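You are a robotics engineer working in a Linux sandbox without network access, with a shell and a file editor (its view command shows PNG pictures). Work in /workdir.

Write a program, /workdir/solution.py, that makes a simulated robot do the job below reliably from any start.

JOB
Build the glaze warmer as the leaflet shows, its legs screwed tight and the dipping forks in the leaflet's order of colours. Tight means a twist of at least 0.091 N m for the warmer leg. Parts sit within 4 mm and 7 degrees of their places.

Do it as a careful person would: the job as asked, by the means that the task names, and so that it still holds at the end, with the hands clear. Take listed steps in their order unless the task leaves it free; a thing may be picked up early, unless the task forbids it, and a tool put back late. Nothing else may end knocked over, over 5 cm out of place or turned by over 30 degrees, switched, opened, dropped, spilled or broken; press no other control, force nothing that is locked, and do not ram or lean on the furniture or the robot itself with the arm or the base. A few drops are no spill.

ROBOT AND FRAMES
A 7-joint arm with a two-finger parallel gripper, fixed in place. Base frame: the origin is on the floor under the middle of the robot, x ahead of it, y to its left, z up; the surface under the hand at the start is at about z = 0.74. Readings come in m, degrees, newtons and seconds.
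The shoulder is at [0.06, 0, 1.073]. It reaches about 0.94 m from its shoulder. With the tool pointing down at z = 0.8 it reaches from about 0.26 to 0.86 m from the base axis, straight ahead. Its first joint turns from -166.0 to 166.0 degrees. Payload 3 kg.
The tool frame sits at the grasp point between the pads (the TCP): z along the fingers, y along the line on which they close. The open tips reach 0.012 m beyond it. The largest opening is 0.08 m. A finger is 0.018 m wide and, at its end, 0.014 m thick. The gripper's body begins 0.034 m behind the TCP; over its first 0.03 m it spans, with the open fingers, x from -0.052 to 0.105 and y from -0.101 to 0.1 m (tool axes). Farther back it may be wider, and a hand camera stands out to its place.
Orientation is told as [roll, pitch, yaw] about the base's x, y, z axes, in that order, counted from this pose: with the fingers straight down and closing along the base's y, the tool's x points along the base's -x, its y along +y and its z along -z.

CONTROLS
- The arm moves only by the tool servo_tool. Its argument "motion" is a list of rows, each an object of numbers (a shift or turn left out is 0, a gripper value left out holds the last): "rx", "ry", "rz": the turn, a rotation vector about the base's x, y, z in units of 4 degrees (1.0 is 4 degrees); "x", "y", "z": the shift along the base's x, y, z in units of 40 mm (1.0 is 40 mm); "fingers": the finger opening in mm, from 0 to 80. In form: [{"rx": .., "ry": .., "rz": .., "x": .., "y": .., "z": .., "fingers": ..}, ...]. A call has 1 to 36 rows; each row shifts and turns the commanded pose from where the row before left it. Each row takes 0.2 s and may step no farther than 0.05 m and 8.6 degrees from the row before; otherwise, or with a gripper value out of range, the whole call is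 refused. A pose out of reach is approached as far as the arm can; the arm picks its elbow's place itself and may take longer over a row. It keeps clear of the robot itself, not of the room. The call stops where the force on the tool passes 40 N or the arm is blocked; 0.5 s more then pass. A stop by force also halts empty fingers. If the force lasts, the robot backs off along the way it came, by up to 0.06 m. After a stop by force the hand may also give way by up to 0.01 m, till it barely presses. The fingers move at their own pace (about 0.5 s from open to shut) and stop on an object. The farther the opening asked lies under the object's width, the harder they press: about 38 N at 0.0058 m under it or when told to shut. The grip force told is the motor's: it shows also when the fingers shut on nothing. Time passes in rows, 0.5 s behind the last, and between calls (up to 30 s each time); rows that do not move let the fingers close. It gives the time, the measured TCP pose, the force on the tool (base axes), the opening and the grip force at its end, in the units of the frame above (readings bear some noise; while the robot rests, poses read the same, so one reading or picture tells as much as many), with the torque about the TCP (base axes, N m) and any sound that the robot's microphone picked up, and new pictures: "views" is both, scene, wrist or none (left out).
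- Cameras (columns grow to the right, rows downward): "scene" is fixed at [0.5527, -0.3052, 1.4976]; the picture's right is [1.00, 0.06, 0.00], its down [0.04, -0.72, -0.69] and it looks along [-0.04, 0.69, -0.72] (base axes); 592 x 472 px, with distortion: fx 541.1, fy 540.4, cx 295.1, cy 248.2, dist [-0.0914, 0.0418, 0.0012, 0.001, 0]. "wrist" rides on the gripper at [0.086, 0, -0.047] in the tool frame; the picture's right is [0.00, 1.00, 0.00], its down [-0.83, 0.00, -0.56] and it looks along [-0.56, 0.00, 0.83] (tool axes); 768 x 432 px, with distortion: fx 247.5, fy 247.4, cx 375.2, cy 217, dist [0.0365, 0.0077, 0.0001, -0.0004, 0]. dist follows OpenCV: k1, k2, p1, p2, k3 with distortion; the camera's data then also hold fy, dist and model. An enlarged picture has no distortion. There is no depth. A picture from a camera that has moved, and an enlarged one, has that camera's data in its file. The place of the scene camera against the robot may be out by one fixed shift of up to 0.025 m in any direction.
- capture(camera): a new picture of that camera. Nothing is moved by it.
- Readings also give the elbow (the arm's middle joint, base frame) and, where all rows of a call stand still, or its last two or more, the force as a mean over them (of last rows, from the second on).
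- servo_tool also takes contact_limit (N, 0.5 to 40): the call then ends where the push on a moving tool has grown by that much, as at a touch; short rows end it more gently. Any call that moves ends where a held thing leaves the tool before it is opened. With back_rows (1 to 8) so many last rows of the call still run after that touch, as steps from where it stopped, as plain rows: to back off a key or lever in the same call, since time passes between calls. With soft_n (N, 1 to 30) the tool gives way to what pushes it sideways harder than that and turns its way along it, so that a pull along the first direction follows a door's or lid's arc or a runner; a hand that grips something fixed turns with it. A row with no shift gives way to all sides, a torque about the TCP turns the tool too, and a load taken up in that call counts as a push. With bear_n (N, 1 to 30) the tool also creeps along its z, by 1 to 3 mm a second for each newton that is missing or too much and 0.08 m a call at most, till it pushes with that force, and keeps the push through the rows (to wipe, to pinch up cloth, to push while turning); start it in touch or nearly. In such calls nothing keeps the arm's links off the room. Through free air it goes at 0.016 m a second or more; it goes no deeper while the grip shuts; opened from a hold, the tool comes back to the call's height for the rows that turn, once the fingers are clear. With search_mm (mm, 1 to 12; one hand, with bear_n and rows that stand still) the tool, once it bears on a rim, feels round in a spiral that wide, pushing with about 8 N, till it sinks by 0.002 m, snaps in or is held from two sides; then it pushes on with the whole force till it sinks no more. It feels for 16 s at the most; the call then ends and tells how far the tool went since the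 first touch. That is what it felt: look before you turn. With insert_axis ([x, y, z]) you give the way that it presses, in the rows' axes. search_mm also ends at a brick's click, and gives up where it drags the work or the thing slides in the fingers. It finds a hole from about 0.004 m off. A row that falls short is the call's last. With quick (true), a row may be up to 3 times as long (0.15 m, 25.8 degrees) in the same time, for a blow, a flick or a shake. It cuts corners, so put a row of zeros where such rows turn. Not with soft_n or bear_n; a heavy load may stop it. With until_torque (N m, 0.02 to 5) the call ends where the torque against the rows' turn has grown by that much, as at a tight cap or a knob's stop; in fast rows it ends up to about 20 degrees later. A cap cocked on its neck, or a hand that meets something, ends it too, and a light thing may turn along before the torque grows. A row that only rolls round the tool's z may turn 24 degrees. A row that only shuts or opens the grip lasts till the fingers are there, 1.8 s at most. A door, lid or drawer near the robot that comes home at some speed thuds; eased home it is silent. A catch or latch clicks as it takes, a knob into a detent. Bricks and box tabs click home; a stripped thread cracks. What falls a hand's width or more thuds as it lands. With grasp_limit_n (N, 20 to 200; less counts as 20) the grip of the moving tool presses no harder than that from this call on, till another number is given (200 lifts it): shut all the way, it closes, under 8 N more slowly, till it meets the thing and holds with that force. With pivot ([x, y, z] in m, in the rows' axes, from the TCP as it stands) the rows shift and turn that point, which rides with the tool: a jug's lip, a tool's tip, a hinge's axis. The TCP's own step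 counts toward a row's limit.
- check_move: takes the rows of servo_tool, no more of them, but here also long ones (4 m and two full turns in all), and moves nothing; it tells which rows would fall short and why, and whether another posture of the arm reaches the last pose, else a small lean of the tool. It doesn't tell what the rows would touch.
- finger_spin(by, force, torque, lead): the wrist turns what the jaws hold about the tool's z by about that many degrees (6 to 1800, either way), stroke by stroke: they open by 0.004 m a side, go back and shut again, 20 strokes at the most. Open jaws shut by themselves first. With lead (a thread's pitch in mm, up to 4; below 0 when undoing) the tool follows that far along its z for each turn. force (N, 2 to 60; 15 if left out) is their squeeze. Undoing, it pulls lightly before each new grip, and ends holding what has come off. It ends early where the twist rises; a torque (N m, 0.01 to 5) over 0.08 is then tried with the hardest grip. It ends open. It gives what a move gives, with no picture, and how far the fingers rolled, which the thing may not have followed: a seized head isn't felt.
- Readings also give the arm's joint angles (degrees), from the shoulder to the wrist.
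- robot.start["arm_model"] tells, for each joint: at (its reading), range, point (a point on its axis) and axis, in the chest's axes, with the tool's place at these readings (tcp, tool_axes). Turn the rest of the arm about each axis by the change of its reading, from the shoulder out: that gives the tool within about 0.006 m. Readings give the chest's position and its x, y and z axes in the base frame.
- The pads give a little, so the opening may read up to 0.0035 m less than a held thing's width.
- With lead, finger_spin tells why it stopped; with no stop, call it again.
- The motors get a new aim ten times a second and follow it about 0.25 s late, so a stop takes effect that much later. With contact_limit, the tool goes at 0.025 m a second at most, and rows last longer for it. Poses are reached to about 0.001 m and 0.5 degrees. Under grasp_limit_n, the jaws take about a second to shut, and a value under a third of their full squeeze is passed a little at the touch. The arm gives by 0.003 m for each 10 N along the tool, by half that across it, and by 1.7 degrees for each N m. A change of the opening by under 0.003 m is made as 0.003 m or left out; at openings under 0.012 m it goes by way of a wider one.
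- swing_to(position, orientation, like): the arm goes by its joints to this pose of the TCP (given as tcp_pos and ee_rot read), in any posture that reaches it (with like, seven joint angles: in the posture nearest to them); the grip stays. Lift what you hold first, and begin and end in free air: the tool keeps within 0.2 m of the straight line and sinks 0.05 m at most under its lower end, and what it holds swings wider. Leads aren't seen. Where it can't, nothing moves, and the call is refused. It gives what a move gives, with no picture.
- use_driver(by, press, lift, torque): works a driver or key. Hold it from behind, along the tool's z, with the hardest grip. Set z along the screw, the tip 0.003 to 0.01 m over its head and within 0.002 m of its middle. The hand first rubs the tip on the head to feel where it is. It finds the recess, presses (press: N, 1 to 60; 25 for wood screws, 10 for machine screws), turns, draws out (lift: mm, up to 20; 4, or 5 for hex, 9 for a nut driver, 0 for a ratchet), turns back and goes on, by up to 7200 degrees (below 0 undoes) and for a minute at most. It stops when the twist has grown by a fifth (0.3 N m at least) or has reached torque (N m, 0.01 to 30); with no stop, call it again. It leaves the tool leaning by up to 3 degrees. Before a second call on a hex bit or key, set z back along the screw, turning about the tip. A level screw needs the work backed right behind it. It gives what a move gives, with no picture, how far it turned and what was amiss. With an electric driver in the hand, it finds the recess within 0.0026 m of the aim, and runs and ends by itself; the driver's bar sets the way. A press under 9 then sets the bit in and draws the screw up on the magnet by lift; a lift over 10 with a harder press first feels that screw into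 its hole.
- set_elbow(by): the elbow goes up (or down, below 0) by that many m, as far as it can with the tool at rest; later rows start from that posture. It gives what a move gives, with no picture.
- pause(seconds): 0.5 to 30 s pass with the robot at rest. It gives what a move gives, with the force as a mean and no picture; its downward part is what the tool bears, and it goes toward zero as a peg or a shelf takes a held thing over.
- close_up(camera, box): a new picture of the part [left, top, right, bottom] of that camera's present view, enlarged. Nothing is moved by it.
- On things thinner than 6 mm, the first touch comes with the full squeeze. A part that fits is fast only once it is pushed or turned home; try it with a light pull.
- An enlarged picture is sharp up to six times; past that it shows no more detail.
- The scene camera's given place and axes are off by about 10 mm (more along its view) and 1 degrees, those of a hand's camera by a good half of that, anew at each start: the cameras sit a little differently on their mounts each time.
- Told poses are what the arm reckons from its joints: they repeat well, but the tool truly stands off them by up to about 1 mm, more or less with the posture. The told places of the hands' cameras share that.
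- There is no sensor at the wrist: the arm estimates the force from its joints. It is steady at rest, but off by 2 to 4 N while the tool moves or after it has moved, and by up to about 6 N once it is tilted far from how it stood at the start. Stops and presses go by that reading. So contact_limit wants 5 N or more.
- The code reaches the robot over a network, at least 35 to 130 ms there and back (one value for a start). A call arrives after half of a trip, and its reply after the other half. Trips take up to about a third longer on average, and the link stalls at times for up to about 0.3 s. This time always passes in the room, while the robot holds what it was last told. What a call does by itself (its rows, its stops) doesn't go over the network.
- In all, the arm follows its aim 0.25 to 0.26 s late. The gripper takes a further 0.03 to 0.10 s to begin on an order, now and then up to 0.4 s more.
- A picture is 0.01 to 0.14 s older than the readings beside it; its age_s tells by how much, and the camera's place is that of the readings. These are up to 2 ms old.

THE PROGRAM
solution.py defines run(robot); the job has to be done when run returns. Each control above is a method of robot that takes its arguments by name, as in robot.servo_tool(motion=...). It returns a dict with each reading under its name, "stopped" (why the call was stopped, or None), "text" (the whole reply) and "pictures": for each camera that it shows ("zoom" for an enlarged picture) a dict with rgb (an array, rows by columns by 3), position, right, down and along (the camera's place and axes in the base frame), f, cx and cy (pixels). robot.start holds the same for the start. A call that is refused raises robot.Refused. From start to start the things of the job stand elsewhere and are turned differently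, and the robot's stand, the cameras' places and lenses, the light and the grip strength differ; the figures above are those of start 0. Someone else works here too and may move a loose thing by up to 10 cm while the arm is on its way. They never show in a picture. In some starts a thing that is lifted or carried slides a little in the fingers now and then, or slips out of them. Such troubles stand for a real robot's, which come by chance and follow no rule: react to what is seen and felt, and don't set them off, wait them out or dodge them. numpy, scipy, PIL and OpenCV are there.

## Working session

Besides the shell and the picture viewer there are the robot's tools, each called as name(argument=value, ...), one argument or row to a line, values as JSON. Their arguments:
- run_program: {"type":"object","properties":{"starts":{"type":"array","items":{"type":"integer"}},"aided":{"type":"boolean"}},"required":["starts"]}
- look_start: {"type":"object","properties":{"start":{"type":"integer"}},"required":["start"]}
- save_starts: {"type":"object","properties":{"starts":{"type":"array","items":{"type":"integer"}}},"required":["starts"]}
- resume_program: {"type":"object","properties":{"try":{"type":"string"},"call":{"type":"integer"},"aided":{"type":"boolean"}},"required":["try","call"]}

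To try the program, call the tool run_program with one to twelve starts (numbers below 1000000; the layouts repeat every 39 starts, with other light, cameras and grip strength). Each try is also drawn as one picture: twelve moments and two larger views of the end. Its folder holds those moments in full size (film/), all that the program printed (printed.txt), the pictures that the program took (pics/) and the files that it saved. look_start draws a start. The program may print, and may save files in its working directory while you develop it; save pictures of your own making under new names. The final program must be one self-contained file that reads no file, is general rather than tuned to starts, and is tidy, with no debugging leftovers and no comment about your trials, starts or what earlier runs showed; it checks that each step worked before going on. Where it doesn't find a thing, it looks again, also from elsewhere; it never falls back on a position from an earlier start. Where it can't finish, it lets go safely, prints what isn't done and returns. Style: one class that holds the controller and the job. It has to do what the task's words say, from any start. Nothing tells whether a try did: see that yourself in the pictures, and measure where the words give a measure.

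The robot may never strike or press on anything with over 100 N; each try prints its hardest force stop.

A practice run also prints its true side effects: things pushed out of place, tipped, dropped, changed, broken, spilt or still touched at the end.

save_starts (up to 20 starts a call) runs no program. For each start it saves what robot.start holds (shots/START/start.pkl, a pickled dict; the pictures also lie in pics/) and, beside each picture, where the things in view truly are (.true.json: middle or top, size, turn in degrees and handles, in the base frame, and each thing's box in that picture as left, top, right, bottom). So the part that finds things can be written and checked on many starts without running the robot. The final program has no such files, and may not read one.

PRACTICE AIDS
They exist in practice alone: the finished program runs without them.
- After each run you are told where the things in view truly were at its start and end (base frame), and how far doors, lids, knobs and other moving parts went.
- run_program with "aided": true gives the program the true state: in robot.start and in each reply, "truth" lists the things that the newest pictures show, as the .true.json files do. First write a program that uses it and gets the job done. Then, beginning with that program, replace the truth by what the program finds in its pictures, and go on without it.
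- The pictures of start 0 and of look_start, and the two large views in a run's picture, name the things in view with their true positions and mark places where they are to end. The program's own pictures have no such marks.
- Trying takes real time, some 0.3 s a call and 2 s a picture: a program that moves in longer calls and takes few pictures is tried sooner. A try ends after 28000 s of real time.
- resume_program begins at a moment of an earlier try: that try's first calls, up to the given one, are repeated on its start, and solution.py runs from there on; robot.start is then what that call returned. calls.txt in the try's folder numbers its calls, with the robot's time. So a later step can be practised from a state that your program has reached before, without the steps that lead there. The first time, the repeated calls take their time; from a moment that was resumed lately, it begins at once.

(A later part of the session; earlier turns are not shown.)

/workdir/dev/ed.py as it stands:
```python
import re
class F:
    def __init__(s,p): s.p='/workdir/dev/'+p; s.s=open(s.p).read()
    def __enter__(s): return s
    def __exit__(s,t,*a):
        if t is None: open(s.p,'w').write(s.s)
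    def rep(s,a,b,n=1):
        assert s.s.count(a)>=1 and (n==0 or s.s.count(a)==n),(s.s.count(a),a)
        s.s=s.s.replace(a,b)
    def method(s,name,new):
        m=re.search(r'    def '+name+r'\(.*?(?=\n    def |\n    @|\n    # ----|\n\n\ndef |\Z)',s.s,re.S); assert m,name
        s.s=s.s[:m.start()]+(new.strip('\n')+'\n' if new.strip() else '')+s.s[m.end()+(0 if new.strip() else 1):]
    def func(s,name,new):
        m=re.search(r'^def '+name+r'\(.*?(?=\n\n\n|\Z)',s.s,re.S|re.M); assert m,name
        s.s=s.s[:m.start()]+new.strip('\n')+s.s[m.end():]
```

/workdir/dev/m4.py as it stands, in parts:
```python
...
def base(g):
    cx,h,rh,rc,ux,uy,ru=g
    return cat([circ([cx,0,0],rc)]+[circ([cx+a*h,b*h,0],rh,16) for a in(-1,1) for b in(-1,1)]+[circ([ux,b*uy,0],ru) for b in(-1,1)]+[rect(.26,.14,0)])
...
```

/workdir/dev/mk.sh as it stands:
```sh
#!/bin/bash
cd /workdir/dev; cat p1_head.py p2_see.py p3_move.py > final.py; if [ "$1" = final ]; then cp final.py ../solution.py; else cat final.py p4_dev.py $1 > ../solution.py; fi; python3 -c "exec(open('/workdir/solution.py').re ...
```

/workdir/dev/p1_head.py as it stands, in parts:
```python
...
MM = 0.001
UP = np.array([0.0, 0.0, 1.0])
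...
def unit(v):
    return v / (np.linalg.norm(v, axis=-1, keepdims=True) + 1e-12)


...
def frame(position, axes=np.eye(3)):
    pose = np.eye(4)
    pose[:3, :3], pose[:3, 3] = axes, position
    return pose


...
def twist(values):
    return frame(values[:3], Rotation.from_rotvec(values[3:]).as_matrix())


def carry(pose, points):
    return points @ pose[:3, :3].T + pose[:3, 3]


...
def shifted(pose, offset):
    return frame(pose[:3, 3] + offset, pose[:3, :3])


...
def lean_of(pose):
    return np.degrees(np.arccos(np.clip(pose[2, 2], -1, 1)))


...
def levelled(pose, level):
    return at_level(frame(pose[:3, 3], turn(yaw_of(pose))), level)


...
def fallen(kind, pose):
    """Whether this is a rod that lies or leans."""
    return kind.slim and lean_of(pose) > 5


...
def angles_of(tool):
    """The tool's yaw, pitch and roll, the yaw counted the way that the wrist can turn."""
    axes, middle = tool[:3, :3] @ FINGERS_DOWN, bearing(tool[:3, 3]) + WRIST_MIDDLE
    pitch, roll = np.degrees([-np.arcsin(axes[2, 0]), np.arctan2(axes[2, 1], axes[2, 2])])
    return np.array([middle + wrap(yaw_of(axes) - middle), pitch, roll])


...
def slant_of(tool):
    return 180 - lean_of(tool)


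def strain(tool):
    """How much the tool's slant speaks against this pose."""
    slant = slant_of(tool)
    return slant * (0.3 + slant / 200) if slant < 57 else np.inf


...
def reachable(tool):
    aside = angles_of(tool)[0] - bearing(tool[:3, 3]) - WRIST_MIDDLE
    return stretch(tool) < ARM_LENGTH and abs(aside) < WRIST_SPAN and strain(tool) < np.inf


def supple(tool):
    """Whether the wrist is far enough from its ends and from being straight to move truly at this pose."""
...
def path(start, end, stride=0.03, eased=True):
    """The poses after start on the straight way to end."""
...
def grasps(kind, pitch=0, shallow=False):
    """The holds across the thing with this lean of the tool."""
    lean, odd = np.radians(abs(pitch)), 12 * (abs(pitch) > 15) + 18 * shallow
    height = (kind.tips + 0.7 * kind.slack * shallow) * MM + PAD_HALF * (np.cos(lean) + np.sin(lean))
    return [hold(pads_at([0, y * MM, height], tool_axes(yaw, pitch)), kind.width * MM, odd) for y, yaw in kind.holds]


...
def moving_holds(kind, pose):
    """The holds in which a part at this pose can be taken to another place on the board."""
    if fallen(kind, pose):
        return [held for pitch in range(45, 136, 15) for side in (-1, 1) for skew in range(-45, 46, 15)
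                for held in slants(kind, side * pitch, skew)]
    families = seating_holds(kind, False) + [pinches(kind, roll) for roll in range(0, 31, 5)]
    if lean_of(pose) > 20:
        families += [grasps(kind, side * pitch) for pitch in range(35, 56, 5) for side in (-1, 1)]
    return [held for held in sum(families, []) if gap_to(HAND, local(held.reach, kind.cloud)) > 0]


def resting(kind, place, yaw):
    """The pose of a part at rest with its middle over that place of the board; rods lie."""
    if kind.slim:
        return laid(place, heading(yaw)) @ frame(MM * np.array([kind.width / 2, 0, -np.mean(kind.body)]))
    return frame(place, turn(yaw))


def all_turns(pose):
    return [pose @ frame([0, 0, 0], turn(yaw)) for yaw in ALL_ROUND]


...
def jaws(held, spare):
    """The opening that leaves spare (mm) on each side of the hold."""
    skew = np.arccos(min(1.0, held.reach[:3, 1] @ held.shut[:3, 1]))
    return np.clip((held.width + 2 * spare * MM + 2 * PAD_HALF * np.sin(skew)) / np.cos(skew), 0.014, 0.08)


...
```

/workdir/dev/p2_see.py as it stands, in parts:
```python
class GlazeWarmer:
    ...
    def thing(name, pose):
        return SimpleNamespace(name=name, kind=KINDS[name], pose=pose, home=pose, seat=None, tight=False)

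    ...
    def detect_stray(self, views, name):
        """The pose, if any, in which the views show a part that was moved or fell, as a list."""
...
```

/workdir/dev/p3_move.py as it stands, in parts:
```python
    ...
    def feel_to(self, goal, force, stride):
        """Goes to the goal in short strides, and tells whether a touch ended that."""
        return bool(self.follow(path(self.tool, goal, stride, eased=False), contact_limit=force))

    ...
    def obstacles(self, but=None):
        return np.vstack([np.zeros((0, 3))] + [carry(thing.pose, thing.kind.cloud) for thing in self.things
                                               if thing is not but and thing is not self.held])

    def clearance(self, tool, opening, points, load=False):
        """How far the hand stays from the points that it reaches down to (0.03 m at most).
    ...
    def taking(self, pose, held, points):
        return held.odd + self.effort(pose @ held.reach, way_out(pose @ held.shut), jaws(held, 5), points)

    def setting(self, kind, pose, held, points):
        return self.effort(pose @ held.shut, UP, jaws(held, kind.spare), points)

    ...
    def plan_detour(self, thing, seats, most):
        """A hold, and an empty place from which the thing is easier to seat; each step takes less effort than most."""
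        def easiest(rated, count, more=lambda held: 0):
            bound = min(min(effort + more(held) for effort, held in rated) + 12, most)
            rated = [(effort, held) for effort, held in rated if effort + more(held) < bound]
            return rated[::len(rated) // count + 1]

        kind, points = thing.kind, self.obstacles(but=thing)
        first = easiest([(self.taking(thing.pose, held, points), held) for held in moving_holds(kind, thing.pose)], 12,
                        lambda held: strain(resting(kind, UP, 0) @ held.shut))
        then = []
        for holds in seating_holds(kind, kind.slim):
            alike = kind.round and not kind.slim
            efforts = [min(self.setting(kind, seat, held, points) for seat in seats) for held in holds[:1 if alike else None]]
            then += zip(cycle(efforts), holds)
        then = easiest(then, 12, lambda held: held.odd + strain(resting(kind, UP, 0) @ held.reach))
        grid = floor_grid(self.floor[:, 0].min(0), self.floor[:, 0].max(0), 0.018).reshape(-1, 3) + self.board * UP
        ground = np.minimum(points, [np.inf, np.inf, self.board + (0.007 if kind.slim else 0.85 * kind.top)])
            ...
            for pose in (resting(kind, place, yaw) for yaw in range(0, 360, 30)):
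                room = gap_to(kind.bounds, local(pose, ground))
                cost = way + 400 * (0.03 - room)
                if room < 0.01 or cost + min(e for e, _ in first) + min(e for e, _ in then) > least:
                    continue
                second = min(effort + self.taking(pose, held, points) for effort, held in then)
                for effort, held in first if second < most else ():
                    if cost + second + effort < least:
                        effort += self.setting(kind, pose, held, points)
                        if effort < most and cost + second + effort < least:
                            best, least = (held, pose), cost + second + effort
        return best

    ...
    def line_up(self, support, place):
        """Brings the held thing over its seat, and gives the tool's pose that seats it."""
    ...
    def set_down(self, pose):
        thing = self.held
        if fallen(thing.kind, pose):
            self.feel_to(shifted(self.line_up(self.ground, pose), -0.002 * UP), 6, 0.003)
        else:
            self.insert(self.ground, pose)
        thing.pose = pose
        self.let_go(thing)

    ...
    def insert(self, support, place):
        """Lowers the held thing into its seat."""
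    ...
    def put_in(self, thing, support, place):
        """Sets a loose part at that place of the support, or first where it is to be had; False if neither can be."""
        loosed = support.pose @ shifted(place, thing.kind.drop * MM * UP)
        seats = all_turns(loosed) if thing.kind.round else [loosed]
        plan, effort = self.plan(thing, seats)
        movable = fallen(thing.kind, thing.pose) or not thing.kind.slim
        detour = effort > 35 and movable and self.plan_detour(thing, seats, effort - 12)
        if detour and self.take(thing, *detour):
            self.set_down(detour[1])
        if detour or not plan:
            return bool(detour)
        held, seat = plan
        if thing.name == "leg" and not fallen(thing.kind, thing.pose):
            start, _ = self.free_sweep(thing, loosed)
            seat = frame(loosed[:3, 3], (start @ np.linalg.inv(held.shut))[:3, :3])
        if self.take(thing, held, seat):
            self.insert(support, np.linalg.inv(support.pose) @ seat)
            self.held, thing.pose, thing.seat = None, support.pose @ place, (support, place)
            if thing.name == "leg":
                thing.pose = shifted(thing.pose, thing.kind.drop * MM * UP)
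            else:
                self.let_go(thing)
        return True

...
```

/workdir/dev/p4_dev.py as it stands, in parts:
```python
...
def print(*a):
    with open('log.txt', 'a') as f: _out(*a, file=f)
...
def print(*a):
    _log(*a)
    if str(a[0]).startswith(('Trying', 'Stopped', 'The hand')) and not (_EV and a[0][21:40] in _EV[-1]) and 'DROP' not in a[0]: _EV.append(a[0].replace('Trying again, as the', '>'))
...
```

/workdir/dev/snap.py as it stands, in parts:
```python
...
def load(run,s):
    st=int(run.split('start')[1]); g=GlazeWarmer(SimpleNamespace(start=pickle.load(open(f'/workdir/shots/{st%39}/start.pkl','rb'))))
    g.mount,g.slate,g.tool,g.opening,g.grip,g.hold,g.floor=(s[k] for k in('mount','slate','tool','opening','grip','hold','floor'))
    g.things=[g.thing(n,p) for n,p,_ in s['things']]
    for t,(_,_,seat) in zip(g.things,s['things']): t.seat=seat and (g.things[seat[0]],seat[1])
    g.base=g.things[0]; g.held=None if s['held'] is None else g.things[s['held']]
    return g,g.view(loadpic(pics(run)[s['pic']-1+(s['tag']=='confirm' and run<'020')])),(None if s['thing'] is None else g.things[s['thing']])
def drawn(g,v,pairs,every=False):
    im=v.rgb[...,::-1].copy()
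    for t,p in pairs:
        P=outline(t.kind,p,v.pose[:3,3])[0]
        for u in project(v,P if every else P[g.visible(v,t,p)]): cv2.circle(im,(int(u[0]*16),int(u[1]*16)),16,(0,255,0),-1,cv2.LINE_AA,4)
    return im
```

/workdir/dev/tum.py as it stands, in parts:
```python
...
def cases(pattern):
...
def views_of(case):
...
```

```bash
cd /workdir/dev; cat > t7.py <<'EOF'
from tum import *
import os
run,name=sys.argv[1:3]
for c in cases(run):
    g,V,w,extra,tr=views_of(c)
    if not tr or c[1]!=name or tr[1]<80: continue
    fn=f'/tmp/stray_{run}_{name}.pkl'
    if not os.path.exists(fn): pickle.dump(g.detect_stray(V,name),open(fn,'wb'))
    r=pickle.load(open(fn,'rb'))
    if not r: print('none'); continue
    t=g.thing(name,r[0]); g.things.append(t); pts=g.obstacles(but=t)
    print(t.pose, lean_of(t.pose))
    kind=t.kind
    rated=[(g.taking(t.pose,h,pts),h) for h in moving_holds(kind,t.pose)]
    for e,h in rated:
        if e<1e3: print(round(e,1), angles_of(t.pose@h.reach).round(), 'put', angles_of(resting(kind,UP,0)@h.shut).round(), round(strain(resting(kind,UP,0)@h.shut),1), h.shut[2,3], h.width, 'clear', g.clearance(resting(kind,np.array([.5,0,g.board]),0)@h.shut, jaws(h,3), np.zeros((0,3))))
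EOF
time python3 t7.py 033_start0 screen
```

```text
[[ 0.   -0.43 -0.9   0.35]
 [ 0.    0.9  -0.43  0.54]
 [ 1.   -0.    0.    0.78]
 [ 0.    0.    0.    1.  ]] 89.8097750084053
48.5 [205.  45.   0.] put [-180.  -45.    0.] 23.6 0.029849242404917493 0.054 clear -0.013991378028648471
55.6 [215.  44.  14.] put [190. -45.   0.] 23.6 0.029849242404917493 0.054 clear -0.013991378028648471
35.5 [205.  40.   0.] put [-180.  -50.    0.] 27.5 0.029607851304309273 0.054 clear -0.023556718506959506
39.3 [214.  39.  13.] put [190. -50.   0.] 27.5 0.029607851304309273 0.054 clear -0.023556718506959506
32.6 [212.  34.  12.] put [190. -55.   0.] 31.6 0.02925528563481348 0.054 clear -0.032828619076249455
real	1m18.570s
user	1m18.525s
sys	0m0.244s
```

```bash
cd /workdir/runs; for d in 021* 026* 028* 030* 031*; do grep -h '^!!' $d/log.txt | grep -E "slipped|missed|not where|not seen|could not be" | sed "s/^/$d /" | cut -c1-120; done; grep -l "^Stopped" 021*/log.txt 026*/log.txt 028*/log.txt | while read f; do echo $f $(grep "^Stopped" $f | cut -c1-100); done
```

```text
021_start16 !!lid could not be reached for something in the way (lift 0 way 0)
021_start17 !!holder is not where it was (lift 0 way 0)
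021_start18 !!yellow fork slipped out of the fingers (lift 90 way 0)
021_start20 !!leg slipped out of the fingers (lift 22 way 213)
021_start20 !!leg is not where it was (lift 0 way 0)
021_start20 !!leg is not where it was (lift 0 way 0)
021_start20 !!leg is not where it was (lift 0 way 0)
021_start20 !!leg is not where it was (lift 0 way 0)
021_start20 !!leg is not where it was (lift 0 way 0)
021_start21 !!holder slipped out of the fingers (lift 103 way 0)
021_start21 !!holder is not where it was (lift 0 way 0)
021_start23 !!tealight is not where it was (lift 0 way 0)
021_start27 !!cup slipped out of the fingers (lift 33 way 71)
026_start62 !!pot slipped out of the fingers (lift 109 way 1)
026_start65 !!holder is not where it was (lift 0 way 0)
026_start65 !!blue fork slipped out of the fingers (lift 88 way 1)
026_start65 !!pink fork slipped out of the fingers (lift 90 way 1)
026_start69 !!holder slipped out of the fingers (lift 102 way 1)
026_start69 !!tealight is not where it was (lift 0 way 0)
026_start70 !!cup slipped out of the fingers (lift 24 way 1)
026_start70 !!pink fork slipped out of the fingers (lift 90 way 1)
026_start71 !!tealight is not where it was (lift 22 way 203)
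028_start79 !!tealight is not where it was (lift 0 way 0)
030_start100 !!cup slipped out of the fingers (lift 62 way 0)
030_start102 !!leg is not where it was (lift 3 way 236)
030_start102 !!cup slipped out of the fingers (lift 66 way 5)
030_start88 !!screen slipped out of the fingers (lift 103 way 0)
030_start91 !!cup is not where it was (lift 0 way 0)
030_start93 !!leg slipped out of the fingers (lift 23 way 217)
030_start93 !!leg slipped out of the fingers (lift 77 way 1)
030_start93 !!cup slipped out of the fingers (lift 83 way 1)
030_start96 !!leg slipped out of the fingers (lift 22 way 235)
030_start98 !!holder is not where it was (lift 0 way 0)
031_start110 !!tealight is not where it was (lift 0 way 0)
031_start112 !!lid is not where it was (lift 0 way 0)
031_start114 !!lid slipped out of the fingers (lift 133 way 182)
031_start117 !!lid is not where it was (lift 0 way 0)
031_start118 !!tealight is not where it was (lift 0 way 0)
031_start119 !!holder is not where it was (lift 0 way 0)
021_start20/log.txt Stopped, as the leg is not where it was. Not done: leg, leg, leg, leg, holder, tealight, screen, pla
021_start27/log.txt Stopped, as the base is not where it was. Not done: cup, cup, pot, lid, blue fork, green fork, yello
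026_start71/log.txt Stopped, as the tealight can't be reached. Not done: tealight, screen, plate, cup, cup, pot, lid, bl
028_start77/log.txt Stopped, as the pot can't be reached. Not done: pot, lid, blue fork, green fork, yellow fork, pink f
028_start83/log.txt Stopped, as the cup is not in its place. Not done: cup, pot, lid, blue fork, green fork, yellow fork
```

```bash
cd /workdir/dev; mkdir -p bak7 && cp p[1-4]_*.py bak7/; cat > /tmp/e.py <<'EOF'
import sys; sys.path.insert(0,'/workdir/dev')
from ed import F
with F('p1_head.py') as f:
    f.rep("lean, odd = np.radians(abs(pitch)), 12 * (abs(pitch) > 15) + 18 * shallow",
          "lean, odd = np.radians(abs(pitch)), 12 * (abs(pitch) > 15) + max(0, abs(pitch) - 30) / 2 + 18 * shallow")
    f.rep("for pitch in range(35, 56, 5) for side in (-1, 1)]\n    return [held for held in sum", "for pitch in range(35, 71, 5) for side in (-1, 1)]\n    return [held for held in sum")
    f.rep('''def all_turns(pose):''','''def tipping(kind, held):
    """How a part that is to stand is tipped on its rim when let go, to spare the tool a lean of over 30 degrees."""
    excess = 0 if kind.slim else np.radians(max(0, slant_of(held.shut) - 30))
    side = unit(held.shut[:3, 2] * [1, 1, 0])
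    rim = frame(kind.bounds[:, 1].max() * side)
    return rim @ twist(np.r_[0, 0, 0, excess * np.cross(UP, side)]) @ np.linalg.inv(rim)


def all_turns(pose):''')
with F('p3_move.py') as f:
    f.rep("lambda held: strain(resting(kind, UP, 0) @ held.shut))","lambda held: strain(resting(kind, UP, 0) @ tipping(kind, held) @ held.shut))")
    f.rep('''                        effort += self.setting(kind, pose, held, points)
                        if effort < most and cost + second + effort < least:
                            best, least = (held, pose), cost + second + effort''','''                        effort += self.setting(kind, pose @ tipping(kind, held), held, points)
                        if effort < most and cost + second + effort < least:
                            best, least = (held, pose @ tipping(kind, held)), cost + second + effort''')
    f.rep('''        if fallen(thing.kind, pose):
            self.feel_to(shifted(self.line_up(self.ground, pose), -0.002 * UP), 6, 0.003)''','''        if lean_of(pose) > 3:
            self.feel_to(shifted(self.line_up(self.ground, pose), -0.002 * UP), 6, 0.003)''')
    f.rep('''            self.set_down(detour[1])
''','''            self.set_down(detour[1])
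            thing.pose = thing.pose if thing.kind.slim else levelled(thing.pose, self.board)
''')
EOF
python3 /tmp/e.py; ./mk.sh x7.py; cat > t7.py <<'EOF'
from tum import *
import os
for run,name in (('033_start0','screen'),('033_start12','tealight'),('033_start1','cup'),('032_start4','cup'),('032_start0','tealight'),('032_start10','tealight'),('032_start2','pot'),('033_start1','pot')):
  for c in cases(run):
    g,V,w,extra,tr=views_of(c)
    if not tr or c[1]!=name or tr[1]<50: continue
    fn=f'/tmp/stray_{run}_{name}.pkl'
    if not os.path.exists(fn): pickle.dump(g.detect_stray(V,name),open(fn,'wb'))
    r=pickle.load(open(fn,'rb'))
    print(run,name,tr)
    if not r: print('none'); continue
    t=g.thing(name,r[0]); g.things.append(t); pts=g.obstacles(but=t); kind=t.kind
    print('  lean',lean_of(t.pose),'axis',t.pose[:3,2],'mid',carry(t.pose,kind.top/2*UP))
    rated=sorted([(g.taking(t.pose,h,pts),h) for h in moving_holds(kind,t.pose)],key=lambda a:a[0])
    for e,h in rated[:3]:
        if e<1e3: print('  ',round(e,1), angles_of(t.pose@h.reach).round(), 'put', angles_of(resting(kind,UP,0)@tipping(kind,h)@h.shut).round())
    seat=g.base.pose@frame(MM*np.array({'cup':[145,34,-7],'pot':[0,0,51]}.get(name,[0,0,0.]))); t0=time.time()
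    d=g.plan_detour(t,all_turns(seat) if kind.round else [seat],np.inf)
    print('  detour',d and (angles_of(t.pose@d[0].reach).round(),angles_of(d[1]@d[0].shut).round(),d[1][:3,3],lean_of(d[1])),round(time.time()-t0))
EOF
time timeout 570 python3 t7.py
```

```text
1769 ../solution.py
033_start0 screen ([0.331, 0.539, 0.777], 90, 115.0)
  lean 89.8097750084053 axis [-0.9  -0.43  0.  ] mid [0.33 0.54 0.78]
   40.8 [ 25. -20.  -0.] put [360.  30.   0.]
   41.9 [ 29. -19. -11.] put [10. 30. -0.]
   43.0 [205.  20.   0.] put [180. -30.   0.]
  detour (array([ 25., -20.,  -0.]), array([60., 30.,  0.]), array([0.31, 0.52, 0.77]), np.float64(39.99999999995744)) 19
033_start12 tealight ([0.394, 0.562, 0.769], 90, 45.0)
  lean 89.7414305540717 axis [ 0.71 -0.71  0.  ] mid [0.39 0.56 0.77]
  detour None 2
033_start1 cup ([0.408, 0.426, 0.788], 98, 29.0)
none
032_start4 cup ([0.636, 0.227, 0.777], 90, -43.0)
none
032_start0 tealight ([0.429, 0.393, 0.785], 90, -150.0)
none
032_start10 tealight ([0.393, 0.435, 0.769], 90, 45.0)
none
032_start2 pot ([0.498, 0.35, 0.858], 59, -23.0)
none
033_start1 pot ([0.516, 0.325, 0.845], 53, 86.0)
  lean 53.14075206113174 axis [-0.79 -0.11  0.6 ] mid [0.52 0.35 0.85]
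   22.8 [205.  36.  14.] put [-236.  -15.    0.]
   22.9 [ 21. -22. -12.] put [-56.  30.   0.]
   23.2 [ 20. -17. -12.] put [304.  30.   0.]
  detour (array([104.,   8., -23.]), array([120.,  -0.,   0.]), array([0.69, 0.36, 0.75]), np.float64(0.0)) 22
real	6m9.319s
user	6m8.838s
sys	0m0.689s
```

```bash
cd /workdir/dev; cat > t8.py <<'EOF'
from tum import *
run,name='033_start12','tealight'
for c in cases(run):
    g,V,w,extra,tr=views_of(c)
    if not tr or c[1]!=name or tr[1]<50: continue
    r=pickle.load(open(f'/tmp/stray_{run}_{name}.pkl','rb'))
    t=g.thing(name,r[0]); g.things.append(t); pts=g.obstacles(but=t); kind=t.kind
    for h in moving_holds(kind,t.pose):
        T=t.pose@h.reach
        if slant_of(T)<42 and abs(T[2,1])<.1: print(angles_of(T).round(),reachable(T),supple(T),round(g.clearance(T,jaws(h,5),pts)*1000,1),round(g.clearance(T,jaws(h,5),pts[:0])*1000,1))
    cv2.imwrite('t.png',drawn(g,V[0],[(t,t.pose)]))
EOF
python3 t8.py
```

```text
[-45.  40.   0.] False True -19.7 30.0
[135. -40.  -0.] True True -19.7 -13.1
[-45.  35.   0.] False True -25.7 30.0
[135. -35.  -0.] True True -25.7 -3.0
[-45.  30.   0.] False True -25.9 30.0
[135. -30.  -0.] True True -25.9 30.0
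[-45.  25.   0.] False True -23.7 30.0
[135. -25.  -0.] True True -23.7 30.0
[-45.  20.   0.] False True -19.3 30.0
[135. -20.  -0.] True True -19.3 30.0
```

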